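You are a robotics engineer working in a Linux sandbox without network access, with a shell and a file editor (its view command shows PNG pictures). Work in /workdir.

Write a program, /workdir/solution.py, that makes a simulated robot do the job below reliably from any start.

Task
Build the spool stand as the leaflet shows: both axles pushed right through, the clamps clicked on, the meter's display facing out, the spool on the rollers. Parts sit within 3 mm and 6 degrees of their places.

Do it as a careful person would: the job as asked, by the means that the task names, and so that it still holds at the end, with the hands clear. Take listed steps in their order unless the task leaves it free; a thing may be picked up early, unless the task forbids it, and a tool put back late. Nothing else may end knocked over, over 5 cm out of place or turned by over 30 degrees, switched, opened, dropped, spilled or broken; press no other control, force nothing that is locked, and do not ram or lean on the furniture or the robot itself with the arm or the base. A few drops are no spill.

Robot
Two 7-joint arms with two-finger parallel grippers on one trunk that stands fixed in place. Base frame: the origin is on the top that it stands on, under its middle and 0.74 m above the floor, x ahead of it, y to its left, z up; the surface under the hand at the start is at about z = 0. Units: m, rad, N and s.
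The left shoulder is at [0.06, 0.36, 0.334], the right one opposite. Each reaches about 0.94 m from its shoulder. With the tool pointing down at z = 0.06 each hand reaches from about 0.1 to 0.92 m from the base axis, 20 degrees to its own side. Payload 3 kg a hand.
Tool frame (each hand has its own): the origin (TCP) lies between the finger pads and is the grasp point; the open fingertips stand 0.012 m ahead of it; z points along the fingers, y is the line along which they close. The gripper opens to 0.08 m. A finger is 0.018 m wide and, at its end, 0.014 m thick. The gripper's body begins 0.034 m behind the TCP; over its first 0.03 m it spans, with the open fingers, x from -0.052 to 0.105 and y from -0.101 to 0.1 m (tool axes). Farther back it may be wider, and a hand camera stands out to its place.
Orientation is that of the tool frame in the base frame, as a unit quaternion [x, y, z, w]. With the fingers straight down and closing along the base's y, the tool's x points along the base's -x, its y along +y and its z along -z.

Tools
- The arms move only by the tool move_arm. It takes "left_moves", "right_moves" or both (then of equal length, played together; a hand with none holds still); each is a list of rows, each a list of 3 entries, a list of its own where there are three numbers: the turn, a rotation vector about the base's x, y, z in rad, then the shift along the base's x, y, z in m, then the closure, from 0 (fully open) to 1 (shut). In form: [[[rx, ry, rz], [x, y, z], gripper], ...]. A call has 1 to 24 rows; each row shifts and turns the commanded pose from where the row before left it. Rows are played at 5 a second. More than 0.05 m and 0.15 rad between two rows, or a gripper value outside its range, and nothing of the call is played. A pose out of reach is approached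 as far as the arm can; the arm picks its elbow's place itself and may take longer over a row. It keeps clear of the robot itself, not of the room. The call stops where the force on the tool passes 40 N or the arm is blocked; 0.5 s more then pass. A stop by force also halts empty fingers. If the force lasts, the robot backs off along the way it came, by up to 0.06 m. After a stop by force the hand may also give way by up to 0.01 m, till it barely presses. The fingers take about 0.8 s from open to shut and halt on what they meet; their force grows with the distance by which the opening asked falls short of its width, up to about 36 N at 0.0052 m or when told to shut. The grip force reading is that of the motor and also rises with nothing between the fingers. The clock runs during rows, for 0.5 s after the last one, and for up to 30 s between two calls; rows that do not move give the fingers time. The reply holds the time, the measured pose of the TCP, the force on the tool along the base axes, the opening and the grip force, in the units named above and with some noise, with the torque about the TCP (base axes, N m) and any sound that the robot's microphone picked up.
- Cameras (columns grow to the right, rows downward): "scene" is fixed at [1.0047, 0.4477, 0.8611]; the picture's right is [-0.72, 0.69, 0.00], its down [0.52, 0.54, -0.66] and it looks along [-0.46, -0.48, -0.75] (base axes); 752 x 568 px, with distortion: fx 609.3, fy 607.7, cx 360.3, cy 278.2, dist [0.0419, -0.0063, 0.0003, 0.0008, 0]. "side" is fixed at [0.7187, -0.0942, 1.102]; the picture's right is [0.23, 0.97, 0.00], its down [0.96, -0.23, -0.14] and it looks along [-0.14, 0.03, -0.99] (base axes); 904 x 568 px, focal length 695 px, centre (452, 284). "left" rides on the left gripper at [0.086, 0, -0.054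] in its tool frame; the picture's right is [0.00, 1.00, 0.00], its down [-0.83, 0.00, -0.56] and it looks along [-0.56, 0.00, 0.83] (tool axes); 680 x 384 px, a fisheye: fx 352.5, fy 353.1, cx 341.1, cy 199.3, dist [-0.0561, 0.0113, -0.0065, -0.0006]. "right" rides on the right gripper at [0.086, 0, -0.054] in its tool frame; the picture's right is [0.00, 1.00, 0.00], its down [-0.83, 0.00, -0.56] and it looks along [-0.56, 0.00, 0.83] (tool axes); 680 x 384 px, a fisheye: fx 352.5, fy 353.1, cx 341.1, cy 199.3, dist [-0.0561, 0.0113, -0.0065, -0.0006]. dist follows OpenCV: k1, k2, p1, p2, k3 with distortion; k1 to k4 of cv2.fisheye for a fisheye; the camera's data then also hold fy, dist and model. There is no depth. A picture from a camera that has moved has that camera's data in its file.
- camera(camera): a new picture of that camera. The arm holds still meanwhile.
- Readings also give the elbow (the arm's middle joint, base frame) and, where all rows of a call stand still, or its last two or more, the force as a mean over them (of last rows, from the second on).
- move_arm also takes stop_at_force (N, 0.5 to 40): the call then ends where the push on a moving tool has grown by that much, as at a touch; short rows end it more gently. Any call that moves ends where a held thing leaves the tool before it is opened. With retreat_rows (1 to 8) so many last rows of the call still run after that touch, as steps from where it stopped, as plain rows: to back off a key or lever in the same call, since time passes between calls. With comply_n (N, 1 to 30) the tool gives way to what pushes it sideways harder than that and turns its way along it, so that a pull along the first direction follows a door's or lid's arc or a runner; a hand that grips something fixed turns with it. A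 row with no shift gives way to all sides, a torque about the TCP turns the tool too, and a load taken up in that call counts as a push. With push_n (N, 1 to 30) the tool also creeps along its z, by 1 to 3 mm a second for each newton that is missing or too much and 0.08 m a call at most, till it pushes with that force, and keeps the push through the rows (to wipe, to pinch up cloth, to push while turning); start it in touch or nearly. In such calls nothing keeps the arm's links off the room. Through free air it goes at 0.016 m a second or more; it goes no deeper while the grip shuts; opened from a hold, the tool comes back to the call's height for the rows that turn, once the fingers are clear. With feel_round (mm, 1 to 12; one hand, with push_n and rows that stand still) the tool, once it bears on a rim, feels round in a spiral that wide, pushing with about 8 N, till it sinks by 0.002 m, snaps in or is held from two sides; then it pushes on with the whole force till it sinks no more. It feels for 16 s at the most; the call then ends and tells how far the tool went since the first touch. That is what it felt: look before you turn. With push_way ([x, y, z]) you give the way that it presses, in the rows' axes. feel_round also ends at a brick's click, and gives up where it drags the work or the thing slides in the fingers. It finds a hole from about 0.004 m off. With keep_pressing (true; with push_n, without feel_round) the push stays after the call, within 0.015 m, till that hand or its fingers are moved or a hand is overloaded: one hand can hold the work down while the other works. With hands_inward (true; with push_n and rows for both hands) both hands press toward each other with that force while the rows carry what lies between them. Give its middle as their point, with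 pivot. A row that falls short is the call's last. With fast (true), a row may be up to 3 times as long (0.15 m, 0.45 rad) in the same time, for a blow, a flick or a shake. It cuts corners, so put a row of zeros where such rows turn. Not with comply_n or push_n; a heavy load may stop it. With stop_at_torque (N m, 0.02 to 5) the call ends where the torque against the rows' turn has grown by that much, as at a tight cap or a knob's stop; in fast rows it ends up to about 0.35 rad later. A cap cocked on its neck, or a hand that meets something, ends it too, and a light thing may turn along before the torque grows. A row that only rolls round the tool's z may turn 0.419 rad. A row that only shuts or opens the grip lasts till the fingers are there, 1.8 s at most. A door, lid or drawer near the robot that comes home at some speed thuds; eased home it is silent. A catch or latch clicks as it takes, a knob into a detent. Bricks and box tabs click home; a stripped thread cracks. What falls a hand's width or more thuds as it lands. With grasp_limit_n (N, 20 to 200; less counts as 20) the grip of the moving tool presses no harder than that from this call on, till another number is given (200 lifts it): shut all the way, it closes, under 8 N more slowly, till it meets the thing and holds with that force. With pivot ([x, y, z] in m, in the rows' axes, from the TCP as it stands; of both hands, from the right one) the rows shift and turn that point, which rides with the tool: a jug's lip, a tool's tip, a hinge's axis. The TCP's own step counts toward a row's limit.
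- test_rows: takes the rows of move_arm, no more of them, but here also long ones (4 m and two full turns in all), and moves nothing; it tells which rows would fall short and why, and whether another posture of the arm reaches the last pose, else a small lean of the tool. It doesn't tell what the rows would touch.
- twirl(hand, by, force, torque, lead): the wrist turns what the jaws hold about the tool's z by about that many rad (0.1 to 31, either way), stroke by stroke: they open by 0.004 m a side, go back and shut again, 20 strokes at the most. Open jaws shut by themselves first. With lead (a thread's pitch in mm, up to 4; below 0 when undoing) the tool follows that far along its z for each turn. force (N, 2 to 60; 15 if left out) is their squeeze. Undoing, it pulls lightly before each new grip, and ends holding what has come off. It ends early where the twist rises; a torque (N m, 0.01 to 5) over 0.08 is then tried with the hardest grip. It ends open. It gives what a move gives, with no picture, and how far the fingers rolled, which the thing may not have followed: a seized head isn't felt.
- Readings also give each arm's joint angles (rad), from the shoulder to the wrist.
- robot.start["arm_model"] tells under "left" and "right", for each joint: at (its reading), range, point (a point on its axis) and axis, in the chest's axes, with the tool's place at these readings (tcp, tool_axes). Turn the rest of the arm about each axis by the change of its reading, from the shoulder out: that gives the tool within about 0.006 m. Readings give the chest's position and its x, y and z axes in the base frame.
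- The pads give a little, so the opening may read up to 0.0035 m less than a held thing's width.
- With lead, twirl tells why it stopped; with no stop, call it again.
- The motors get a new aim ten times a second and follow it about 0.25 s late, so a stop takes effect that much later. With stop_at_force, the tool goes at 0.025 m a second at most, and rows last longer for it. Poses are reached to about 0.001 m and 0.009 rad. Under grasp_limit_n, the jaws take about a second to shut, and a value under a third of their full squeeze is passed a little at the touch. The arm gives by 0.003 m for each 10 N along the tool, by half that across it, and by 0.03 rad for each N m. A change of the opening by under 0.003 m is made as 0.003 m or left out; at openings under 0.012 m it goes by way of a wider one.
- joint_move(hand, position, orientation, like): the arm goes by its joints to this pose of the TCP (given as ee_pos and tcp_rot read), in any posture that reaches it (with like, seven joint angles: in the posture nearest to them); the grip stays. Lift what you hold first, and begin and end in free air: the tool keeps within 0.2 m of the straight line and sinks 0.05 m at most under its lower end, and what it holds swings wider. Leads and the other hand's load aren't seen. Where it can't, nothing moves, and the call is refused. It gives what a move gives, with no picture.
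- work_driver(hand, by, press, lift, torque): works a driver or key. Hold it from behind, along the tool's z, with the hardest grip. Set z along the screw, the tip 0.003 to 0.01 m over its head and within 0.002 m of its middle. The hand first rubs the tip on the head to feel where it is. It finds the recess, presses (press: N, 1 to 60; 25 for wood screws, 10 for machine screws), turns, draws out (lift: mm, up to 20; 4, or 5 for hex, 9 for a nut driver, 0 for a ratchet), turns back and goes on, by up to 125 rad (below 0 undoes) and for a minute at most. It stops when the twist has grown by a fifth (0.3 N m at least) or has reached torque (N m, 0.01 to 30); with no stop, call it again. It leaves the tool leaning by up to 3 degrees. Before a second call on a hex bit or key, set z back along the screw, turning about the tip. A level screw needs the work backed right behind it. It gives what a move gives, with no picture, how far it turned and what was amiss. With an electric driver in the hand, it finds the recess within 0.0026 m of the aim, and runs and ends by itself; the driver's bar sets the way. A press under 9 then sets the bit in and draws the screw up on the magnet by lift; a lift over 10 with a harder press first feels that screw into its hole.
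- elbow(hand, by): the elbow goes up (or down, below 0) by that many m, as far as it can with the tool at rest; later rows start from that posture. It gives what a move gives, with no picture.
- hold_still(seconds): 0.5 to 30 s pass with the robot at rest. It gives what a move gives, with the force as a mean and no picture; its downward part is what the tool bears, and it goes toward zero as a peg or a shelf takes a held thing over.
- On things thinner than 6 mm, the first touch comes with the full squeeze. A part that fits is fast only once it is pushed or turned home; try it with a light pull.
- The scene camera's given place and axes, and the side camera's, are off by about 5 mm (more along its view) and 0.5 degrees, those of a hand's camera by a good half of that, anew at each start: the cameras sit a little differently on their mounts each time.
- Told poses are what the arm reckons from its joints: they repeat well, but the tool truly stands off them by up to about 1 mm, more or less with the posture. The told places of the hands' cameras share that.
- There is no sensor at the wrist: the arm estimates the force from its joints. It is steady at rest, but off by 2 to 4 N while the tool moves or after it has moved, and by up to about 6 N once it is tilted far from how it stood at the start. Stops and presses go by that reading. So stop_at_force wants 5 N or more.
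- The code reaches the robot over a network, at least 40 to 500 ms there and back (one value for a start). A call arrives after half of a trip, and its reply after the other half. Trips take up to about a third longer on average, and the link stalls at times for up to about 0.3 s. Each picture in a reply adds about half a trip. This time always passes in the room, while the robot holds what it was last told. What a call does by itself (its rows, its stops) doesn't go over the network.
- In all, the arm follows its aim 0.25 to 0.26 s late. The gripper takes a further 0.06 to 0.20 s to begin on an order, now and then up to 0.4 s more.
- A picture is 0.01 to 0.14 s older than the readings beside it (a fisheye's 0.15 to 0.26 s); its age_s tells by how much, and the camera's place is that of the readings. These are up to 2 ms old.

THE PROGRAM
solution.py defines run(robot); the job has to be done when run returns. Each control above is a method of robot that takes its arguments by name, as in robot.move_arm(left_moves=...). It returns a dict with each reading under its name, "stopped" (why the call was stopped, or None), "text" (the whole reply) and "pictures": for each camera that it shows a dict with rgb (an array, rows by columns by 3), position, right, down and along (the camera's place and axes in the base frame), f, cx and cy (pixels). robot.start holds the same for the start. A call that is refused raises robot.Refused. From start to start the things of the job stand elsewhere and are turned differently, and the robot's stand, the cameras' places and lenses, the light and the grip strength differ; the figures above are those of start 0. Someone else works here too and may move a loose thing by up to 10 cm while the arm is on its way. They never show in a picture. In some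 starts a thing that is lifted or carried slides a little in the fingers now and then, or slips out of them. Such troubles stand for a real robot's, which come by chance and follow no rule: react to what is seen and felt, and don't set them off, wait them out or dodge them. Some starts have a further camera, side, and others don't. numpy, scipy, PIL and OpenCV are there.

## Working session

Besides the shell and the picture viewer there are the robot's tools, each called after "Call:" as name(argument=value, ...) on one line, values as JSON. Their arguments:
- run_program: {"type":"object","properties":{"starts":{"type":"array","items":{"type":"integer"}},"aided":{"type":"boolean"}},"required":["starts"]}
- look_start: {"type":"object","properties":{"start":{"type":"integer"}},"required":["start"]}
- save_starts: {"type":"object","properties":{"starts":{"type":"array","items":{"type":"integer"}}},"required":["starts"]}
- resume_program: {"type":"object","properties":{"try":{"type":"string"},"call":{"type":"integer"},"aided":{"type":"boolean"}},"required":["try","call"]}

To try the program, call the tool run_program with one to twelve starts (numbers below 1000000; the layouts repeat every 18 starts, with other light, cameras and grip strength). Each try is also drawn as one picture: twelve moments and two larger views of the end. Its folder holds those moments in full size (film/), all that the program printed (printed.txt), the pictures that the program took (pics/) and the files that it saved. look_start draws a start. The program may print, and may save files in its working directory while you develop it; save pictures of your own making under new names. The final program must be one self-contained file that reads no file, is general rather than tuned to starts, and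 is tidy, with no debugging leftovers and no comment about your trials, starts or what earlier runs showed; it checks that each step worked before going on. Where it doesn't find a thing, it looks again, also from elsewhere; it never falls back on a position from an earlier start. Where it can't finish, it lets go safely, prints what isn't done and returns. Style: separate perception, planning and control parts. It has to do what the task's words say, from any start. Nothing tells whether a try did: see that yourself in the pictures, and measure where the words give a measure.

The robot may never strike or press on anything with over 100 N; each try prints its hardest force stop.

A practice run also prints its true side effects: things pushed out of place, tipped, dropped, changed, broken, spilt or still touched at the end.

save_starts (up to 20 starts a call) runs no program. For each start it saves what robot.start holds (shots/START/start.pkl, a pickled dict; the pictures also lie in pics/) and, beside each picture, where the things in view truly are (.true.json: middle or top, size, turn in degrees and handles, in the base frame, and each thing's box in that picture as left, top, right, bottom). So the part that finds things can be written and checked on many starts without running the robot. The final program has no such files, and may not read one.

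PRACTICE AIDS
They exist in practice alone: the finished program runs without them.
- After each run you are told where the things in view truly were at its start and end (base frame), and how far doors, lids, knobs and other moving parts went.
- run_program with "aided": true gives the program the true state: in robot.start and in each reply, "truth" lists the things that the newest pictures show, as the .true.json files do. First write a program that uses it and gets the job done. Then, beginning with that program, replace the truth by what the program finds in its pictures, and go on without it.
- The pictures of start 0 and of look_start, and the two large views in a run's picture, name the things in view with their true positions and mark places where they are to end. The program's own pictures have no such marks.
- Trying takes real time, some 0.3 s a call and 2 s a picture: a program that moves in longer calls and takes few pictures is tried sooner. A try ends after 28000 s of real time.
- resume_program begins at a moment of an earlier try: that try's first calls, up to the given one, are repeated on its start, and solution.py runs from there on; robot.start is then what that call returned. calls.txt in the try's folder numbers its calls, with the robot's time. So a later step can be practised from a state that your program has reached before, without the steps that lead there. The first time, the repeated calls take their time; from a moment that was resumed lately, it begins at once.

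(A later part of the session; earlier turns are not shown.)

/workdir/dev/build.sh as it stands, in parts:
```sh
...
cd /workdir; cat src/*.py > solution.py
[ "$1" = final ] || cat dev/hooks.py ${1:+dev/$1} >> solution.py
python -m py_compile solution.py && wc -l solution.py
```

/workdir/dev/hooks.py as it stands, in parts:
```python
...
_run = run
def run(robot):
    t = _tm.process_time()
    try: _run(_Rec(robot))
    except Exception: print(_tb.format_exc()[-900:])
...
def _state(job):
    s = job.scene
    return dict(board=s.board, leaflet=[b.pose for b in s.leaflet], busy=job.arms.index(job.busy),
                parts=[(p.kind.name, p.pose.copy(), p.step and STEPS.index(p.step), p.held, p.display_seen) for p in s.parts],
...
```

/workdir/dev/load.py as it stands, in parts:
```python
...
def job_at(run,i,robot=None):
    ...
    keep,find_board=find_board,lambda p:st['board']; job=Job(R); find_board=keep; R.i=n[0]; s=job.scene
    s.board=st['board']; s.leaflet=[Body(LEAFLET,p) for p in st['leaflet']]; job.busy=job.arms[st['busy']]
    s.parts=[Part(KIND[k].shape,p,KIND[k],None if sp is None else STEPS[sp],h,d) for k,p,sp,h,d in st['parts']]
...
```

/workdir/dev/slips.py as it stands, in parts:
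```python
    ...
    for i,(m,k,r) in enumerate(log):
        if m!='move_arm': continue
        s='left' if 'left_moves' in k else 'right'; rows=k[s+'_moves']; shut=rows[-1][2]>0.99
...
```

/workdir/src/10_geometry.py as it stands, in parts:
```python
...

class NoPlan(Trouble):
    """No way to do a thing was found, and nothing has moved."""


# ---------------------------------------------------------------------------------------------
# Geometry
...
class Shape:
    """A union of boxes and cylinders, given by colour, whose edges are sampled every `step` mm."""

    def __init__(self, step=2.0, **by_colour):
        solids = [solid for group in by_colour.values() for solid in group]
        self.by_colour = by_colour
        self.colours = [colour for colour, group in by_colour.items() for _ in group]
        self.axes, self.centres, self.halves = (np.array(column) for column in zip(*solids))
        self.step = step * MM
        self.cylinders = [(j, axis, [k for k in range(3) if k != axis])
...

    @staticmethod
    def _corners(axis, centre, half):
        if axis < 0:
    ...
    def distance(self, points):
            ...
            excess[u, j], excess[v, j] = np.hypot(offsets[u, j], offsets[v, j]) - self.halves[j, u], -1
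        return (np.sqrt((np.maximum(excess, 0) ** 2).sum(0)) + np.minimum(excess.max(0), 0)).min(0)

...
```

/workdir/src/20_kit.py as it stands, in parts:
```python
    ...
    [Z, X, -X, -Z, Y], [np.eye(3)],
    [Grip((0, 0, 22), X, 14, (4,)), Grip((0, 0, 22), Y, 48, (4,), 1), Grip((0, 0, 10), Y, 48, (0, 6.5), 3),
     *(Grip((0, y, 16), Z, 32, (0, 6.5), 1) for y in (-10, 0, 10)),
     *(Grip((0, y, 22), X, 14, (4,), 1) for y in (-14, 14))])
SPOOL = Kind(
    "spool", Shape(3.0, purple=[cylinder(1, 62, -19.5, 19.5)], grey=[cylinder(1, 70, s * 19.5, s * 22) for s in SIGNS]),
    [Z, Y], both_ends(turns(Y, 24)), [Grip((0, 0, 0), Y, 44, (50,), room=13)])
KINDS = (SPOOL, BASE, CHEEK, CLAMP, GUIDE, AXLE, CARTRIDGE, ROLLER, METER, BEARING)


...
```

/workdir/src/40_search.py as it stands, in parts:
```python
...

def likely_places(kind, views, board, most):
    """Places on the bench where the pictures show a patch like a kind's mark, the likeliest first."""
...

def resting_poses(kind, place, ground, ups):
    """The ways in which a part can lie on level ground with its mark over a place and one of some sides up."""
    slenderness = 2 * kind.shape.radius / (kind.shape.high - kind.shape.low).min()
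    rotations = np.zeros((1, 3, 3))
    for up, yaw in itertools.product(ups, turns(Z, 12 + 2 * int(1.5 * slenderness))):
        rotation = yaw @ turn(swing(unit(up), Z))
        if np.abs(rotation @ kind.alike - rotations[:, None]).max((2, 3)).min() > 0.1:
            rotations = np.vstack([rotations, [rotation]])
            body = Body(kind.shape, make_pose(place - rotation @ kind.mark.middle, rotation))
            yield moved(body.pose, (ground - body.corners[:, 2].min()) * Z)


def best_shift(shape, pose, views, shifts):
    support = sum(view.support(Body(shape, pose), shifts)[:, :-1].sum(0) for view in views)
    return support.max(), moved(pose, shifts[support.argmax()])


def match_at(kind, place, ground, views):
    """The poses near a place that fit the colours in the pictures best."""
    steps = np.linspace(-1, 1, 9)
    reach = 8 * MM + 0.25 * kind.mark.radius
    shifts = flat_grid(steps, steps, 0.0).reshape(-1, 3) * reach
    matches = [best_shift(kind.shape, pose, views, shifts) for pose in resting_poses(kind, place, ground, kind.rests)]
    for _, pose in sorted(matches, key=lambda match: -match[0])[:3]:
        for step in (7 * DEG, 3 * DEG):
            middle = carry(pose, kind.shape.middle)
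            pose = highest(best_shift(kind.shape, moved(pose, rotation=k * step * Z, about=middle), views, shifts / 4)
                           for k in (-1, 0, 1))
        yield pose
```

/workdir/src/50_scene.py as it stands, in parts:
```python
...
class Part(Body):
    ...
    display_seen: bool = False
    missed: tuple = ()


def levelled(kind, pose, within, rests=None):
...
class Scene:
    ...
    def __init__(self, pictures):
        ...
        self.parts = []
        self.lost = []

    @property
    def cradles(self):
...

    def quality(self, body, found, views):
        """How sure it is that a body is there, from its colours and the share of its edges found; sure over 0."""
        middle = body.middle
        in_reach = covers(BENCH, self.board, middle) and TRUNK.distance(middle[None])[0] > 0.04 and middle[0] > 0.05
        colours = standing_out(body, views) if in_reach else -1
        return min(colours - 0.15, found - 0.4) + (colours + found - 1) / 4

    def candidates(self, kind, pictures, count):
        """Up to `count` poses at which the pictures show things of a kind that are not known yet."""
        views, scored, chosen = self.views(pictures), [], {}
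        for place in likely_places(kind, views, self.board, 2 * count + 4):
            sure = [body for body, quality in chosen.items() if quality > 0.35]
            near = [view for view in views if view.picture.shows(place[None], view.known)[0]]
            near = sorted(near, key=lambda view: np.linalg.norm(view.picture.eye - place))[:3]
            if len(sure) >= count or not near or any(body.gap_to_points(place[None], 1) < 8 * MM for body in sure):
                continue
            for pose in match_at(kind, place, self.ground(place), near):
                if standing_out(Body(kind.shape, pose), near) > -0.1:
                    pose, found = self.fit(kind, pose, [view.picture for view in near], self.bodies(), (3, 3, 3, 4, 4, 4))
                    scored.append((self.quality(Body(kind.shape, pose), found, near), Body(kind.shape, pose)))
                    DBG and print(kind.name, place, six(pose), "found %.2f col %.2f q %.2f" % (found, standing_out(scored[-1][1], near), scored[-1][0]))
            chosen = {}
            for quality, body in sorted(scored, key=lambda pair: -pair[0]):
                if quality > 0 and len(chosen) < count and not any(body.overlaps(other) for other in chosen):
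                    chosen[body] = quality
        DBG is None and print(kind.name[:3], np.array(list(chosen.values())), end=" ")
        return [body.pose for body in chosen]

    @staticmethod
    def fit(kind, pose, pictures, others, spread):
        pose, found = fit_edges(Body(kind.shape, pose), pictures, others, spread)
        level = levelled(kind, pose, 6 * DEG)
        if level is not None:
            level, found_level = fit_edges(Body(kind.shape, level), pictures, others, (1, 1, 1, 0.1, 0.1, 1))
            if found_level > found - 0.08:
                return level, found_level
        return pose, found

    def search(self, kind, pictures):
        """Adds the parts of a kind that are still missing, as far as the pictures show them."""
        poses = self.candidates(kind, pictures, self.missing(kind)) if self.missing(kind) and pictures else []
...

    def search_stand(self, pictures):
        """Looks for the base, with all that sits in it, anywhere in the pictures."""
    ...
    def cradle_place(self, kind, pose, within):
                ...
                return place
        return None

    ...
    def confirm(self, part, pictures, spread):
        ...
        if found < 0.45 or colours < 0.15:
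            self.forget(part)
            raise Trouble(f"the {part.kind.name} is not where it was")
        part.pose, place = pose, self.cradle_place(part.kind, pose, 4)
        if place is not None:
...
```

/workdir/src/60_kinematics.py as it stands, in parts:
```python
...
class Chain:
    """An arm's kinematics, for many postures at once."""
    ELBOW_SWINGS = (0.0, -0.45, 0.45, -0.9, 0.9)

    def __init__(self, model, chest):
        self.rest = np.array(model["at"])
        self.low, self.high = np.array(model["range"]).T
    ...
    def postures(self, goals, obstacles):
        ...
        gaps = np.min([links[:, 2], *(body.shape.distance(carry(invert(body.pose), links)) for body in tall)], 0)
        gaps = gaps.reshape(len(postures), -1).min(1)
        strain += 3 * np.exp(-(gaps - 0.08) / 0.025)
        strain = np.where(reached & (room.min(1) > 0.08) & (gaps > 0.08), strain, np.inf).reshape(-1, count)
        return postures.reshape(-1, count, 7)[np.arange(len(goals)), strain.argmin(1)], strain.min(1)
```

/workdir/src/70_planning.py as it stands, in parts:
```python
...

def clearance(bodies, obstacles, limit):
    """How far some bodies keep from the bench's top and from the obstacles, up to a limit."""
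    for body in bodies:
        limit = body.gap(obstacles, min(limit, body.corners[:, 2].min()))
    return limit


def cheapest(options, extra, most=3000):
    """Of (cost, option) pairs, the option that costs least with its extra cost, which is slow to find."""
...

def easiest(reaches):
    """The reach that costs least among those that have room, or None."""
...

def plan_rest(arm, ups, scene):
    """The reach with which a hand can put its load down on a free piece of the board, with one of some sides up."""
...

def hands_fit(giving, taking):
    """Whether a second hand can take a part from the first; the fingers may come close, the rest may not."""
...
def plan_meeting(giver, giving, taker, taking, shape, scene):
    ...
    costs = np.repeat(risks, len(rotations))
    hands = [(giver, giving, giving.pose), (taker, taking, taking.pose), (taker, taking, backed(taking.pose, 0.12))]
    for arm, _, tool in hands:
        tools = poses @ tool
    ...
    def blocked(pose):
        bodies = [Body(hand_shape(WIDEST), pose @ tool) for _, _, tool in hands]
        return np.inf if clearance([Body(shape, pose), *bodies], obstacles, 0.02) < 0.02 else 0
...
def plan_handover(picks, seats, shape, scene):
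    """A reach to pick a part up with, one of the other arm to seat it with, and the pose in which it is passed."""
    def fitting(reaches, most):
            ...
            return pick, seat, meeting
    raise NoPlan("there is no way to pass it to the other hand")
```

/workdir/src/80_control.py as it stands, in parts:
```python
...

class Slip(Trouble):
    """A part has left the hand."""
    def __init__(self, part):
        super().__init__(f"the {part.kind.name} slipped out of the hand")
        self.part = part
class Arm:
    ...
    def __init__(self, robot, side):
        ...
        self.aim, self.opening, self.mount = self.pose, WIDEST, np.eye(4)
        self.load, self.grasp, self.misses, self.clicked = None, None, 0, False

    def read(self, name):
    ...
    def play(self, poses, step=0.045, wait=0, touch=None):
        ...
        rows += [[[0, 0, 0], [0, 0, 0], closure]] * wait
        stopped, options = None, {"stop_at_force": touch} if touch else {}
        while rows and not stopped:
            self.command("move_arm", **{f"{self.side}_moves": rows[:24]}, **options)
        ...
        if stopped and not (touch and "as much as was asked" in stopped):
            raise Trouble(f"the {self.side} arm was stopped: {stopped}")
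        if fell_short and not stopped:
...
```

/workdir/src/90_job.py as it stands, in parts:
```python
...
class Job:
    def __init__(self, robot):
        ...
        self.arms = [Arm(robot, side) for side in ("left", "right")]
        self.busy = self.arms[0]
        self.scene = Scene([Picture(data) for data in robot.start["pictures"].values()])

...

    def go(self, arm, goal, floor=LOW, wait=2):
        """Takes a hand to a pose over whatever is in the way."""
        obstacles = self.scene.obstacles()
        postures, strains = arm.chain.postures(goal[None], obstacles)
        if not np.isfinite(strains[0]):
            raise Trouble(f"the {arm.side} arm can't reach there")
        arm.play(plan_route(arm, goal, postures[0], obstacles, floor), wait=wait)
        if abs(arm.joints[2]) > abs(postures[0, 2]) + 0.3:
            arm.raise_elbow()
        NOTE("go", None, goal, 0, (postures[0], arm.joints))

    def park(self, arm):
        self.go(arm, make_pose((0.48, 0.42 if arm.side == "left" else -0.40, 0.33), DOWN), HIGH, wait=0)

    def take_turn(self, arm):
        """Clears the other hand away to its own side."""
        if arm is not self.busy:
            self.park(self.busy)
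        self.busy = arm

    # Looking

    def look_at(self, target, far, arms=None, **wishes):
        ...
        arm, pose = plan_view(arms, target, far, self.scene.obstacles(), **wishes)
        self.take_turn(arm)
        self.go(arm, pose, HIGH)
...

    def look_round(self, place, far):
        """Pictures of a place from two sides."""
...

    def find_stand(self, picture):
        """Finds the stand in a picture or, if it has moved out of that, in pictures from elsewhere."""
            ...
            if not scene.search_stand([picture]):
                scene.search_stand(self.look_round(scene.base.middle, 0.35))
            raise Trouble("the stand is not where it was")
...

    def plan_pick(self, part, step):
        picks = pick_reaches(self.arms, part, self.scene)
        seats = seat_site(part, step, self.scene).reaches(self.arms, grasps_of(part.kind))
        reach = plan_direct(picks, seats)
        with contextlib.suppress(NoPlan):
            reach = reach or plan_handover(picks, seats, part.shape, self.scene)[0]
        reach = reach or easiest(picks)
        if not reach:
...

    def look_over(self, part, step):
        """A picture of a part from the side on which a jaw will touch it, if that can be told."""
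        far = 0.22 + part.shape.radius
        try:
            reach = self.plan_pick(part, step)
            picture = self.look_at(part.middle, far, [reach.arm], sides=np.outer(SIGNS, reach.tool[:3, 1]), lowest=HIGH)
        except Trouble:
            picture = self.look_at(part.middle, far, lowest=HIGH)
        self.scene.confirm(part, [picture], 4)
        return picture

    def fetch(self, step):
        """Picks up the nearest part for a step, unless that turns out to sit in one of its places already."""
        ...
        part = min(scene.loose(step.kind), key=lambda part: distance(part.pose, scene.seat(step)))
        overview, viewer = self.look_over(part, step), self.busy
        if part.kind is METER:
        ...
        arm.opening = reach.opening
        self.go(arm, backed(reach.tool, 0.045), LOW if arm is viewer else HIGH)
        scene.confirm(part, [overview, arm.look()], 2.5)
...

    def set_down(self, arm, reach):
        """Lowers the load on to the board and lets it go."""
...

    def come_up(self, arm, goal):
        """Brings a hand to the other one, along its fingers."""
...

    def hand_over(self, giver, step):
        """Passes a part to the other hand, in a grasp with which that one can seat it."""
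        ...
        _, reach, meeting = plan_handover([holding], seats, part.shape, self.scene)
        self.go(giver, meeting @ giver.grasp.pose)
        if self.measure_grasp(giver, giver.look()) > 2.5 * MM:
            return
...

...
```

View /tmp/s.png

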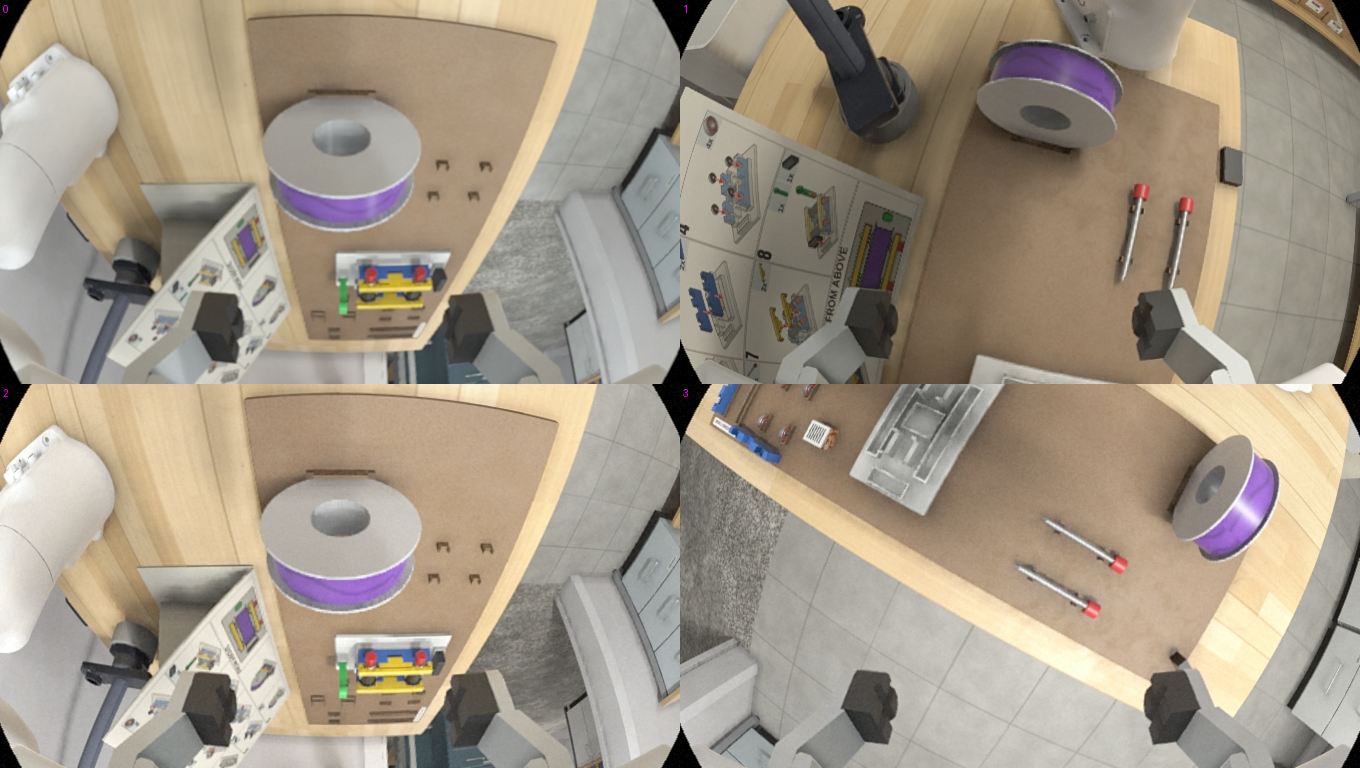

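```bash
cd /workdir && export OMP_NUM_THREADS=1 && cp -r src /tmp/src_026 && python - <<'EOF'
import sys; sys.path.insert(0,'dev')
from sub import *
# --- geometry: bore
sub('10','''    """A union of boxes and cylinders, given by colour, whose edges are sampled every `step` mm."""

    def __init__(self, step=2.0, **by_colour):''','''    """A union of boxes and cylinders, given by colour, whose edges are sampled every `step` mm.

    A `bore` is the radius (mm) of a hole along its y axis, which counts for distances alone.
    """

    def __init__(self, step=2.0, bore=-np.inf, **by_colour):''')
sub('10','self.step = step * MM','self.step, self.bore = step * MM, bore * MM')
sub('10','''        return (np.sqrt((np.maximum(excess, 0) ** 2).sum(0)) + np.minimum(excess.max(0), 0)).min(0)''',
'''        solid = (np.sqrt((np.maximum(excess, 0) ** 2).sum(0)) + np.minimum(excess.max(0), 0)).min(0)
        return np.maximum(solid, self.bore - np.hypot(points[:, 0], points[:, 2]))''')
between('20','SPOOL = Kind(','KINDS =','''SPOOL = Kind(
    "spool", Shape(3.0, 26, purple=[cylinder(1, 62, -19.5, 19.5)], grey=[cylinder(1, 70, s * 19.5, s * 22) for s in SIGNS]),
    [Z, Y], both_ends(turns(Y, 24)), [Grip((0, 0, 0), Y, 44, (50,), room=13), Grip((48, 0, 0), X, 44, (19,), 6)],
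    ("purple", "grey"))
''')
# --- search
between('40','def likely_places(','def resting_poses(','''def patch_likeness(mark, views, grid, pitch):
    """How much the pictures show a patch of a mark's colours and size at each point of a level grid."""
    total, weight = 0, 0.3
    for view in views:
        pixels = view.picture.project(grid)
        sharpness = view.picture.inside(pixels, 5) * 0.3 / np.linalg.norm(grid - view.picture.eye, axis=-1)
        votes = np.max([view.votes(colour, pixels) for colour in mark.by_colour], axis=0)
        total, weight = total + sharpness * np.maximum(2 * votes - 1, 0), weight + sharpness
    too_big = np.ones((2 * int(mark.radius / pitch) + 3,) * 2)
    return cv2.morphologyEx(cv2.GaussianBlur(total / weight, None, 0.25 * mark.radius / pitch), cv2.MORPH_TOPHAT, too_big)


def likely_places(kind, views, board, most, tumbled=False):
    """Where the pictures show a kind's mark, at its usual height over the bench or at any; the likeliest first."""
    mark, pitch = kind.mark, 3 * MM
    spans = [np.arange(low - 0.12, high + 0.12, pitch) for low, high in zip(BENCH.low[:2], BENCH.high)]
    heights = np.arange(4, 80, 8) * MM if tumbled else [mark.middle[2] - kind.shape.low[2]]
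    grids = carry(board, [flat_grid(*spans, BOARD_TOP + height) for height in heights])
    likeness = np.array([patch_likeness(mark, views, grid, pitch) for grid in grids]) * covers(BENCH, board, grids[0])
    places = []
    while len(places) < most and likeness.max() > 0.06:
        places.append(grids[np.unravel_index(likeness.argmax(), likeness.shape)])
        likeness[:, np.linalg.norm((grids[0] - places[-1])[..., :2], axis=-1) < 0.6 * mark.radius + 8 * MM] = 0
    return places


def distinct(kind, rotations, by):
    """Those of some rotations that make a part look different from all before them."""
    kept = np.zeros((1, 3, 3))
    for rotation in rotations:
        if np.abs(rotation @ kind.alike - kept[:, None]).max((2, 3)).min() > by:
            kept = np.vstack([kept, [rotation]])
    return kept[1:]


''')
between('40','def resting_poses(',None,'''def resting_poses(kind, place, ground, ups):
    """The ways in which a part can lie on level ground with its mark over a place and one of some sides up."""
    slenderness = 2 * kind.shape.radius / (kind.shape.high - kind.shape.low).min()
    yaws = turns(Z, 12 + 2 * int(1.5 * slenderness))
    for rotation in distinct(kind, (yaw @ turn(swing(unit(up), Z)) for up in ups for yaw in yaws), 0.1):
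        body = Body(kind.shape, make_pose(place - rotation @ kind.mark.middle, rotation))
        yield moved(body.pose, (ground - body.corners[:, 2].min()) * Z)


def tumbled_poses(kind, place):
    """Poses in which a part has its mark at a place, turned in all ways."""
    rotations = distinct(kind, Rotation.random(2000, 0).as_matrix(), 0.22 if len(kind.alike) > 2 else 0.36)
    return [make_pose(place - rotation @ kind.mark.middle, rotation) for rotation in rotations]


def best_shift(shape, pose, views, shifts):
    support = sum(view.support(Body(shape, pose), shifts)[:, :-1].sum(0) for view in views)
    return support.max(), moved(pose, shifts[support.argmax()])


def match_colours(kind, poses, views, tumbled):
    """Those of some poses that fit the colours in the pictures best, once they are shifted and turned a little."""
    steps = np.linspace(-1, 1, 5 if tumbled else 9) * (8 * MM + 0.25 * kind.mark.radius)
    shifts = np.array(list(itertools.product(steps, steps, steps if tumbled else [0])))
    axes, sizes = (np.eye(3), (16, 10, 6, 3)) if tumbled else ([Z], (7, 3))
    matches = [best_shift(kind.shape, pose, views, shifts) for pose in poses]
    for _, pose in sorted(matches, key=lambda match: -match[0])[:3 + 5 * tumbled]:
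        for size, axis in itertools.product(sizes, axes):
            middle = carry(pose, kind.shape.middle)
            pose = highest(best_shift(kind.shape, moved(pose, rotation=k * size * DEG * axis, about=middle), views, shifts / 4)
                           for k in (-1, 0, 1))
        yield pose
''')
between('50','    def quality(','    @staticmethod\n    def fit(','''    def quality(self, body, found, views):
        """How sure it is that a body is there, from its colours and the share of its edges found; sure over 0."""
        middle = body.middle
        in_reach = covers(BENCH, self.board, middle) and TRUNK.distance(middle[None])[0] > 0.04 and middle[0] > 0.05
        colours = standing_out(body, views) if in_reach else -1
        refuted = sum(body.shape is other.shape and distance(body.pose, other.pose) < 8 * MM for other in self.refuted)
        return min(colours - 0.15, found - 0.4) + (colours + found - 1) / 4 - 0.15 * refuted

    def unsupported(self, body):
        """By how much a body hangs in the air or sticks in other things."""
        return abs(clearance([body], self.obstacles(), 0.03))

    def matches(self, kind, place, views, tumbled):
        """Bodies of a kind near a place that fit the pictures, each with its quality."""
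        poses = tumbled_poses(kind, place) if tumbled else resting_poses(kind, place, self.ground(place), kind.rests)
        for pose in match_colours(kind, poses, views, tumbled):
            if standing_out(Body(kind.shape, pose), views) > -0.1:
                spread = (3, 3, 3, *(4 + 3 * tumbled,) * 3)
                pose, found = self.fit(kind, pose, [view.picture for view in views], self.bodies(), spread)
                body = Body(kind.shape, pose)
                doubt = tumbled and 0.05 + 30 * max(0.0, self.unsupported(body) - 3 * MM)
                DBG and print(kind.name, tumbled, place, six(pose), "found %.2f col %.2f q %.2f doubt %.2f" % (found, standing_out(body, views), self.quality(body, found, views), doubt))
                yield self.quality(body, found, views) - doubt, body

    def candidates(self, kind, pictures, count, thorough=False):
        """Up to `count` poses of things of a kind that are not known yet: lying level, or if thorough, in any way."""
        views, scored, chosen = self.views(pictures), [], {}
        places = [(place, False) for place in likely_places(kind, views, self.board, 2 * count + 4)]
        places += [(place, True) for place in likely_places(kind, views, self.board, 2, True)] if thorough else []
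        for place, tumbled in places:
            sure = [body for body, quality in chosen.items() if quality > 0.35 + 0.2 * tumbled]
            near = [view for view in views if view.picture.shows(place[None], view.known)[0] or tumbled]
            near = sorted(near, key=lambda view: np.linalg.norm(view.picture.eye - place))[:3]
            if len(sure) >= count or not near or any(body.gap_to_points(place[None], 1) < 8 * MM for body in sure):
                continue
            scored += self.matches(kind, place, near, tumbled)
            chosen = {}
            for quality, body in sorted(scored, key=lambda pair: -pair[0]):
                if quality > 0 and len(chosen) < count and not any(body.overlaps(other) for other in chosen):
                    chosen[body] = quality
        DBG is None and print(kind.name[:3], np.array(list(chosen.values())), end=" ")
        for body, quality in chosen.items():
            NOTE("found", Part(kind.shape, body.pose, kind), body.pose, quality, thorough)
        return [body.pose for body in chosen]

''')
between('50','    def search(self','    def search_stand(','''    def search(self, kind, pictures, thorough=False):
        """Adds the parts of a kind that are still missing, as far as the pictures show them."""
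        poses = self.candidates(kind, pictures, self.missing(kind), thorough) if self.missing(kind) and pictures else []
        self.parts += [Part(kind.shape, pose, kind) for pose in poses]
        return bool(poses)

''')
sub('50','''        self.lost = []
''','''        self.lost = []
        self.refuted = []
''')
sub('50','''            self.forget(part)
            raise Trouble(f"the {part.kind.name} is not where it was")''','''            self.forget(part)
            self.refuted.append(part)
            raise Trouble(f"the {part.kind.name} is not where it was")''')
# clearance moves to geometry
sub('70','''def clearance(bodies, obstacles, limit):
    """How far some bodies keep from the bench's top and from the obstacles, up to a limit."""
    for body in bodies:
        limit = body.gap(obstacles, min(limit, body.corners[:, 2].min()))
    return limit


''','')
open('src/10_geometry.py','a').write('''

def clearance(bodies, obstacles, limit):
    """How far some bodies keep from the bench's top and from the obstacles, up to a limit."""
    for body in bodies:
        limit = body.gap(obstacles, min(limit, body.corners[:, 2].min()))
    return limit
''')
# --- kinematics
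sub('60','''    ELBOW_SWINGS = (0.0, -0.45, 0.45, -0.9, 0.9)
''','''    ELBOW_SWINGS = (0.0, -0.45, 0.45, -0.9, 0.9)
    # How thick the arm is at four points from the elbow to the wrist, and at its flange.
    RADII = (0.08, 0.08, 0.11, 0.128, 0.08)
''')
sub('60','''        gaps = gaps.reshape(len(postures), -1).min(1)
        strain += 3 * np.exp(-(gaps - 0.08) / 0.025)
        strain = np.where(reached & (room.min(1) > 0.08) & (gaps > 0.08), strain, np.inf).reshape(-1, count)''',
'''        gaps = (gaps.reshape(len(postures), -1) - self.RADII).min(1)
        strain += 2 * np.exp(-gaps / 0.015)
        strain = np.where(reached & (room.min(1) > 0.08) & (gaps > 0), strain, np.inf).reshape(-1, count)''')
EOF
grep -n "gap_to_points" -A6 src/10_geometry.py | head -40
```

```text
240:        return other.gap_to_points(carry(self.pose, self.shape.centres), MM) < 0
241-
242:    def gap_to_points(self, points, limit):
243-        """The least distance to any of the points, or the limit if that is less."""
244-        points = carry(invert(self.pose), points)
245-        near = points[((points > self.shape.low - limit) & (points < self.shape.high + limit)).all(1)]
246-        return min(limit, self.shape.distance(near).min()) if len(near) else limit
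247-
248-    def gap(self, others, limit):
--
253:                limit = other.gap_to_points(wire, limit)
254:                limit = self.gap_to_points(other.wire, limit)
255-        return limit
256-
257-
258-def clearance(bodies, obstacles, limit):
259-    """How far some bodies keep from the bench's top and from the obstacles, up to a limit."""
260-    for body in bodies:
```

```bash
cd /workdir && export OMP_NUM_THREADS=1 && python - <<'EOF'
import sys; sys.path.insert(0,'dev')
from sub import *
between('70','def plan_rest(','def hands_fit(','''def free_spots(part, scene, count):
    """Places on the board, well apart, with room round them and not far from a part; each with a cost."""
    spots = carry(scene.board, flat_grid(np.linspace(-0.08, 0.08, 5), np.linspace(-0.36, 0.36, 37), 0.015).reshape(-1, 3))
    free = np.min([body.shape.distance(carry(invert(body.pose), spots)) for body in scene.bodies(part)], axis=0)
    costs = 1.2 * np.linalg.norm(spots - part.middle, axis=1) - 40 * np.minimum(free, part.shape.radius + 0.03)
    for _ in range(count):
        spot = spots[costs.argmin()]
        yield costs.min(), spot
        costs[np.linalg.norm(spots - spot, axis=1) < 0.05] = np.inf


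def plan_rest(arm, part, grasp, scene, seats=None):
    """The reach with which a hand can put a part down on the board; if given, so that it can be taken to some seats."""
    obstacles, options = scene.obstacles(part), []
    for (cost, spot), fall in itertools.product(free_spots(part, scene, 4), (1, 5, 15)):
        for pose in resting_poses(part.kind, spot, BOARD_TOP + fall * MM, part.kind.rests):
            site = Site(Body(part.shape, pose), part.kind.alike, [0.02 * Z], obstacles)
            reaches = site.reaches([arm], [grasp])
            if reaches and site.body.gap(scene.bodies(part), 8 * MM) >= 8 * MM:
                options += [(cost + fall + reach.cost, reach) for reach in reaches]

    def hindrance(reach):
        if seats is not None and np.isfinite(reach.tightness):
            arms, grasps = (list(dict.fromkeys(column)) for column in zip(*((s.arm, s.grasp) for s in seats)))
            if not plan_direct(reach.site.reaches(arms, grasps), seats):
                return np.inf
        return reach.tightness

    return cheapest(options, hindrance, 150) if seats is None or seats else None


def plan_by_board(picks, seats, part, scene):
    """A reach to pick a part up with, to put it down again in a way in which it can be taken to its seat."""
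    def stands(pick):
        return min((alike @ pick.grasp.pose[:3, 2])[2] for alike in part.kind.alike) < -0.6

    picks = sorted(filter(stands, picks), key=lambda pick: pick.grasp.cost + pick.cost)
    picks = itertools.islice((pick for pick in picks if pick.tightness < 2), 4)
    return next((pick for pick in picks if plan_rest(pick.arm, part, pick.grasp, scene, seats)), None)


''')
sub('70','''def cheapest(options''','''def cheapest(options''')
sub('70','''def easiest(reaches):''','''def seat_reaches(arms, part, step, scene):
    """The ways in which the arms can seat a part."""
    reaches = seat_site(part, step, scene).reaches(arms, grasps_of(part.kind))
    return [reach for reach in reaches if np.isfinite(reach.tightness)]


def easiest(reaches):''')
sub('70','''    hands = [(giver, giving, giving.pose), (taker, taking, taking.pose), (taker, taking, backed(taking.pose, 0.12))]
    for arm, _, tool in hands:''','''    hands = [(arm, backed(grasp.pose, by)) for arm, grasp in ((giver, giving), (taker, taking)) for by in (0, 0.12)]
    for arm, tool in hands:''')
sub('70','for _, _, tool in hands]','for _, tool in hands]')
sub('70','''    """A reach to pick a part up with, one of the other arm to seat it with, and the pose in which it is passed."""''',
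'''    """A reach to pick a part up with, one of the other arm to seat it with, and the pose to pass it in; or None."""''')
sub('70','''    raise NoPlan("there is no way to pass it to the other hand")''','''    return None''')
sub('10','''class NoPlan(Trouble):
    """No way to do a thing was found, and nothing has moved."""


''','')
sub('80','''        self.load, self.grasp, self.misses, self.clicked = None, None, 0, False
''','''        self.load, self.grasp, self.misses, self.clicked, self.parked = None, None, 0, False, False
''')
sub('80','''        stopped, options = None, {"stop_at_force": touch} if touch else {}
''','''        stopped, options, self.parked = None, {"stop_at_force": touch} if touch else {}, False
''')
sub('90','''        self.busy = self.arms[0]
''','')
between('90','    def go(self','    # Looking','''    def go(self, arm, goal, floor=LOW, wait=2):
        """Takes a hand to a pose over whatever is in the way; if it meets something, it backs off to the middle."""
        obstacles = self.scene.obstacles()
        postures, strains = arm.chain.postures(goal[None], obstacles)
        if not np.isfinite(strains[0]):
            raise Trouble(f"the {arm.side} arm can't reach there")
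        try:
            arm.play(plan_route(arm, goal, postures[0], obstacles, floor), wait=wait)
        except Blocked:
            arm.shift(0.05 * unit(carry(self.scene.board, 0.4 * Z) - arm.aim[:3, 3]), step=0.02)
            raise
        if abs(arm.joints[2]) > abs(postures[0, 2]) + 0.3:
            arm.raise_elbow()

    def park(self, arm):
        """Clears a hand away to its own side."""
        if not arm.parked:
            self.go(arm, make_pose((0.48, 0.42 if arm.side == "left" else -0.40, 0.33), DOWN), HIGH, wait=0)
            arm.parked = True

''')
sub('90','self.take_turn(arm)','self.park(self.other(arm))',0)
sub('80','''class Slip(Trouble):''','''class Blocked(Trouble):
    """An arm has met something that it should not have met."""


class Slip(Trouble):''')
sub('80','raise Trouble(f"the {self.side} arm was stopped: {stopped}")','raise Blocked(f"the {self.side} arm was {stopped}")')
between('90','    def look_round(','    def find_stand(','''    def look_round(self, place, far, count):
        """Pictures of a place from different sides."""
        pictures = []
        with contextlib.suppress(Trouble):
            for _ in range(count):
                pictures.append(self.look_at(place, far, unlike=pictures))
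        return pictures

    def overviews(self, kind):
        """Pictures of where a part was last, and then of the whole bench."""
        for part in [part for part in self.scene.lost if part.kind is kind][-1:]:
            yield self.look_round(part.middle * (1, 1, 0) + 0.03 * Z, 0.33, 2), 2
        yield self.survey(), 5

    def hunt(self, kind):
        """Looks for a missing part, and takes a close look at whatever might be it."""
        scene, missing = self.scene, self.scene.missing(kind)
        for pictures, count in self.overviews(kind):
            for place in likely_places(kind, scene.views(pictures), scene.board, count) if pictures else ():
                if scene.missing(kind) == missing:
                    scene.search(kind, self.look_round(place, 0.2 + kind.shape.radius, 3), thorough=True)
            if scene.missing(kind) < missing:
                return

''')
sub('90','self.look_round(scene.base.middle, 0.35)','self.look_round(scene.base.middle, 0.35, 2)')
between('90','    def plan_pick(','    def look_over(','''    def plan_pick(self, part, step):
        """The reach to pick a part up with: to seat it at once or, failing that, to get it into another grasp."""
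        picks, seats = pick_reaches(self.arms, part, self.scene), seat_reaches(self.arms, part, step, self.scene)
        return (plan_direct(picks, seats) or part.rested < 3 and plan_by_board(picks, seats, part, self.scene)
                or (plan_handover(picks, seats, part.shape, self.scene) or [easiest(picks)])[0])

''')
between('90','    def look_over(','    def fetch(','''    def look_over(self, part, step):
        """A picture of a part from the side on which a jaw will touch it, if that can be told."""
        far, picture = 0.22 + part.shape.radius, None
        if reach := self.plan_pick(part, step):
            with contextlib.suppress(Trouble):
                picture = self.look_at(part.middle, far, [reach.arm], sides=np.outer(SIGNS, reach.tool[:3, 1]), lowest=HIGH)
        picture = picture or self.look_at(part.middle, far, lowest=HIGH)
        self.scene.confirm(part, [picture], 4)
        return picture

''')
sub('90','overview, viewer = self.look_over(part, step), self.busy','overview = self.look_over(part, step)')
sub('90','''        reach = self.plan_pick(part, step)
        arm, planned''','''        reach = self.plan_pick(part, step)
        if not reach:
            raise Trouble(f"there is no way to take hold of the {part.kind.name}")
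        arm, planned''')
sub('90','LOW if arm is viewer else HIGH','HIGH if arm.parked else LOW')
between('90','    def set_down(','    def come_up(','''    def set_down(self, arm, seats=None):
        """Lowers the load on to the board and lets it go, if there is a place for it; tells whether there was."""
        reach = plan_rest(arm, arm.load, arm.grasp, self.scene, seats)
        if reach:
            self.go(arm, moved(reach.tool, 0.03 * Z))
            arm.shift(-0.018 * Z, step=0.01)
            arm.shift(-0.015 * Z, step=1.5 * MM, touch=6)
            arm.load.rested += 1
            arm.let_go(reach.opening)
        return bool(reach)

    def regrip(self, arm, step):
        """Gets the load out of a grasp that does not serve: by way of the board, or of the other hand."""
        seats = seat_reaches(self.arms, arm.load, step, self.scene)
        if not (arm.load.rested < 3 and self.set_down(arm, seats) or self.hand_over(arm, seats) or self.set_down(arm)):
            raise Trouble("there is no place to put it down")

''')
between('90','    def hand_over(','        self.go(giver, meeting','''    def hand_over(self, giver, seats):
        """Passes a part to the other hand, if that one can take it in a way to seat it; tells whether it could."""
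        part, taker = giver.load, self.other(giver)
        plan = plan_handover([Reach(giver, giver.grasp, giver.pose, 0.0, None)], seats, part.shape, self.scene)
        if not plan:
            return False
        _, reach, meeting = plan
''')
sub('90','''> 2.5 * MM:
            return
''','''> 2.5 * MM:
            raise Trouble(f"the {part.kind.name} has slid in the hand")
''')
sub('90','''        self.draw_away(giver)
        self.busy = taker
''','''        self.draw_away(giver)
        return True
''')
between('90','        arm = self.busy\n','            self.hunt(BASE)','''        arm = next((arm for arm in self.arms if arm.load), None)
        if arm:
            self.park(self.other(arm))
        if not self.scene.base:
''')
sub('90','        elif not arm.load:\n','        elif not arm:\n')
between('90','        for arm in sorted(self.arms, key=lambda arm: arm is not self.busy)','\n\ndef run(','''        for arm in sorted(self.arms, key=lambda arm: bool(arm.load)):
            for _ in range(3):
                with contextlib.suppress(Trouble):
                    if arm.load:
                        self.set_down(arm)
                    self.park(arm)
''')
sub('50','''    missed: tuple = ()
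''','''    missed: tuple = ()
    rested: int = 0
''')
s=open('dev/hooks.py').read().replace('busy=job.arms.index(job.busy)','parked=[a.parked for a in job.arms]')
open('dev/hooks.py','w').write(s)
s=open('dev/load.py').read().replace("; job.busy=job.arms[st['busy']]","\n    for a,p in zip(job.arms,st.get('parked',(0,0))): a.parked=p")
open('dev/load.py','w').write(s)
EOF
grep -n "busy\|NoPlan\|take_turn" src/*; cat > /tmp/a.py <<'EOF'
import sys; sys.path.insert(0,'/workdir/dev')
from load import *
def desc(r):
    if not r: return r
    g=r.grasp.grip
    return '%s grip%s ax%s w%d tilt%.0f cost%.1f+%.1f tight%.1f'%(r.arm.side,g.spot,g.axis.round(1),g.width,tilt(r.tool)/DEG,r.grasp.cost,r.cost,r.tightness)+' toolx%s z%s at %s'%(r.tool[:3,0].round(1),r.tool[:3,2].round(1),r.tool[:3,3])
for run,i in (('026_start24',505),('026_start34',405),('026_start34',419)):
    job,step=job_at(run,i)
    s=job.scene; m=s.loose(METER)[0]; print(six(m.pose),m.held,m.display_seen)
    t=time.time(); seats=seat_reaches(job.arms,m,step,s); print(len(seats),time.time()-t)
    r=job.plan_pick(m,step); print('pick',desc(r),time.time()-t)
    print('rest',desc(plan_rest(r.arm,m,r.grasp,s,seats)),time.time()-t)
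EOF
python /tmp/a.py
```

```text
[556.24 348.39   7.54   0.24  -0.17 119.67] False True
18 1.1051793098449707
pick left grip(0, 0, 22) ax[1. 0. 0.] w14 tilt30 cost0.0+1.2 tight0.0 toolx[-0.8 -0.4  0.5] z[-0.4 -0.2 -0.9] at [0.56 0.35 0.03] 4.755256414413452
rest left grip(0, 0, 22) ax[1. 0. 0.] w14 tilt30 cost0.0+1.2 tight0.0 toolx[-0.9 -0.   0.5] z[-0.5 -0.  -0.9] at [0.56 0.35 0.03] 7.360423564910889
[286.95  -9.98  14.92 -90.52  52.11  90.93] False True
19 1.085977554321289
pick right grip(0, 0, 16) ax[0. 0. 1.] w32 tilt0 cost1.3+1.1 tight1.5 toolx[0.9 0.5 0. ] z[-0.  0. -1.] at [0.28 0.   0.02] 4.543120622634888
rest None 11.481454133987427
[251.44  18.32  15.46 -80.45  61.4   80.74] False True
19 1.0588626861572266
pick right grip(0, -10, 16) ax[0. 0. 1.] w32 tilt0 cost1.3+0.7 tight0.3 toolx[ 1.   0.3 -0. ] z[-0. -0. -1.] at [0.26 0.04 0.02] 4.8537917137146
rest None 11.003883838653564
```

```bash
cd /workdir && export OMP_NUM_THREADS=1 && python - <<'EOF'
import sys; sys.path.insert(0,'dev')
from sub import *
sub('20','''Grip((0, 0, 10), Y, 48, (0, 6.5), 3),''','''Grip((0, 0, 16), Y, 48, (6.5, 12), 2),''')
EOF
python /tmp/a.py; cat > dev/chaos.py <<'EOF'


# ---- drop harness (development only): lets parts fall on their first carry
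_P, _ONLY = 0.6, None
_rng = None; _doom = {}; _seen = set()
_take = Arm.take
def _t(arm, part, grasp):
    global _rng
    _take(arm, part, grasp)
    _rng = _rng or np.random.default_rng(int(arm.robot.start["pictures"]["scene"]["rgb"].astype(int).sum()) % 100000)
    _doom.pop(arm.side, None)
    if _STEP not in _seen and (_ONLY is None or part.kind.name in _ONLY) and _rng.random() < _P:
        _doom[arm.side] = [0.02 + _rng.random() ** 1.5 * 1.0 * distance(part.pose, _JOB.scene.seat(_STEP)), part]
    _seen.add(_STEP)
Arm.take = _t
_command = Arm.command
def _c(arm, name, **k):
    key = f"{arm.side}_moves"
    if name == "move_arm" and arm.load and arm.side in _doom and _doom[arm.side][1] is arm.load and "stop_at_force" not in k:
        rows = k[key]
        for i, row in enumerate(rows):
            _doom[arm.side][0] -= np.linalg.norm(row[1])
            if _doom[arm.side][0] < 0:
                g = 1 - min(80, arm.width + 10) / 80
                rest = (rows[i:] + [[[0, 0, 0], [0, 0, 0], 1]] * 3)[:3]
                _command(arm, name, **{key: (rows[:i] + [[r[0], r[1], g] for r in rest])[-24:]})
                del _doom[arm.side]; NOTE("drop", arm.load, None, 0, 0)
                arm.reply = dict(arm.reply, stopped="the held thing left the tool")
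                return
    _command(arm, name, **k)
Arm.command = _c
_carry_out = Job.carry_out
def _co(job, step):
    global _STEP, _JOB
    _STEP, _JOB = step, job
    try: _carry_out(job, step)
    except Trouble as e:
        print("FAILED STEP", STEPS.index(step), e); NOTE("failed", None, None, 0, str(e))
        job.stand_back()
        if step.kind in (CHEEK, BASE): raise
        for p in job.scene.loose(step.kind)[:0]: pass
        job.scene.parts.append(Part(step.kind.shape, job.scene.seat(step), step.kind, step))
Job.carry_out = _co
print = lambda *a, _p=print: _p(*a) if not str(a[0]).endswith("slipped out of the hand") else None
EOF
cat dev/t_search.py
```

```text
[556.24 348.39   7.54   0.24  -0.17 119.67] False True
38 1.7040574550628662
pick left grip(0, 0, 22) ax[1. 0. 0.] w14 tilt30 cost0.0+1.2 tight0.0 toolx[-0.8 -0.4  0.5] z[-0.4 -0.2 -0.9] at [0.56 0.35 0.03] 6.025714874267578
rest left grip(0, 0, 22) ax[1. 0. 0.] w14 tilt30 cost0.0+1.2 tight0.0 toolx[-0.9 -0.   0.5] z[-0.5 -0.  -0.9] at [0.56 0.35 0.03] 8.433642864227295
[286.95  -9.98  14.92 -90.52  52.11  90.93] False True
41 1.7172520160675049
pick right grip(0, 0, 16) ax[0. 0. 1.] w32 tilt0 cost1.3+1.1 tight1.5 toolx[0.9 0.5 0. ] z[-0.  0. -1.] at [0.28 0.   0.02] 5.9096808433532715
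rest None 13.119759559631348
[251.44  18.32  15.46 -80.45  61.4   80.74] False True
41 1.6925408840179443
pick right grip(0, -10, 16) ax[0. 0. 1.] w32 tilt0 cost1.3+0.7 tight0.3 toolx[ 1.   0.3 -0. ] z[-0. -0. -1.] at [0.26 0.04 0.02] 6.387772083282471
rest None 12.337805986404419
import sys; sys.path.insert(0,'/workdir/dev')
import load; from load import *

for n in sys.argv[1:]:
    t0=time.time(); R,job,pics,_=survey_pics(f'015_start{n}' if '_' not in n else n); t1=time.time(); job.scene.search_all(pics); s=job.scene
    print('\n',n,'t %.1f %.1f'%(t1-t0,time.time()-t1),'base',six(s.base.pose) if s.base else None,'board',six(s.board)[[0,1,5]])
    print('   ',compare(s,log_truth(R.log),len(sys.argv)==2))
    pickle.dump([(p.kind.name,p.pose) for p in s.parts+[Part(l.shape,l.pose,FIGURE) for l in s.leaflet]]+[('board',s.board)],open(f'/tmp/parts{n}.pkl','wb'))
    sheet([overlay(p,s.parts+s.leaflet,w=680,h=384) for p in pics],2,f'/tmp/s{n}.png')
```

```bash
cd /workdir && export OMP_NUM_THREADS=1 && (python dev/t_search.py 026_start24 026_start34 026_start29 > /tmp/o1 2>&1 &  python dev/t_search.py 026_start27 026_start20 026_start23 > /tmp/o2 2>&1; wait); cat /tmp/o1 /tmp/o2 | cut -c1-250; dev/build.sh chaos.py
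```

```text
 026_start24 t 1.2 25.4 base [502.16 -10.35  10.02  -0.01   0.01  -0.3 ] board [481.49  -9.86  -0.1 ]
    ['bearing [3.8 1.6 0.1]', 'bearing [ 3.2  2.1 -0.1]', 'roller [-0.7  0.7 -3.7]', 'cartridge [ 2.  -1.9 -2.2]', 'guide [ 2.4  1.9 -1.8]', 'cartridge [ 2.  -2.9 -2.2]', 'MISSING cartridge@[ 0.57 -0.14  0.04]', 'MISSING cartridge@[ 0.5  -0.01  0.05]

 026_start34 t 1.4 30.6 base [430.87  -7.3    8.01   0.    -0.    44.96] board [416.21 -20.89  45.09]
    ['bearing [-0.7  3.4  0.8]', 'bearing [-0.5  4.  -0.6]', 'axle [-2.2 -1.8 -4. ]', 'meter [10.7  0.8 -1. ]', 'cartridge [-0.4  1.1 -7.6]', 'MISSING cartridge@[ 0.43 -0.01  0.04]', 'MISSING cartridge@[ 0.43 -0.01  0.05]', 'MISSING cartridge@[ 0.43 

 026_start29 t 0.9 24.7 base [ 499.67 -109.79    6.21   -0.     -0.01   -0.11] board [ 478.61 -109.36   -0.07]
    ['MISSING cartridge@[ 0.57 -0.23  0.04]', 'MISSING cartridge@[ 0.5  -0.11  0.05]', 'MISSING cartridge@[ 0.5  -0.11  0.04]', 'MISSING cartridge@[ 0.5  -0.11  0.04]', 'MISSING cartridge@[ 0.5  -0.11  0.03]', 'MISSING cheek@[ 0.55 -0.44  0.05]', 'MI

 026_start27 t 1.1 32.8 base [500.29 -11.48   6.96  -0.01  -0.    -0.14] board [479.82 -11.75   0.03]
    ['bearing [0.7 2.7 1.2]', 'bearing [1.1 2.7 0.8]', 'bearing [-0.1  1.9  2.7]', 'clamp [ 0.3  1.2 -3.8]', 'clamp [ 0.2  1.9 -2.6]', 'MISSING cartridge@[ 0.57 -0.14  0.04]', 'MISSING cartridge@[ 0.5  -0.01  0.05]', 'MISSING cartridge@[ 0.5  -0.01  

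 026_start20 t 1.0 30.4 base [500.16 -10.17   4.95  -0.    -0.01  -0.14] board [478.75  -8.72  -0.23]
    ['roller [-0.6 -0.1 -3.1]', 'MISSING cartridge@[ 0.57 -0.13  0.04]', 'MISSING cartridge@[ 0.5  -0.01  0.05]', 'MISSING cartridge@[ 0.5  -0.01  0.04]', 'MISSING cartridge@[ 0.5  -0.01  0.04]', 'MISSING cartridge@[ 0.5  -0.01  0.03]', 'MISSING chee

 026_start23 t 1.2 27.9 base [500.15 -60.92   7.2    0.    -0.    -0.31] board [476.54 -61.41  -0.29]
    ['axle [-2.9 -2.4  0.2]', 'roller [-1.2 -1.9 -2.4]', 'cartridge [-0.2 -2.6  1.8]', 'meter [-1.9 -2.3  2.3]', 'MISSING cartridge@[ 0.57 -0.18  0.04]', 'MISSING cartridge@[ 0.5  -0.06  0.05]', 'MISSING cartridge@[ 0.5  -0.06  0.04]', 'MISSING cartr
2122 solution.py
```

```bash
cd /workdir && sed -i 's/log_truth(R.log)/log_truth(R.log,[i for i,c in enumerate(R.log) if c[0]=="camera"][7]+1)/' dev/t_search.py
```

```text
(no output)
```

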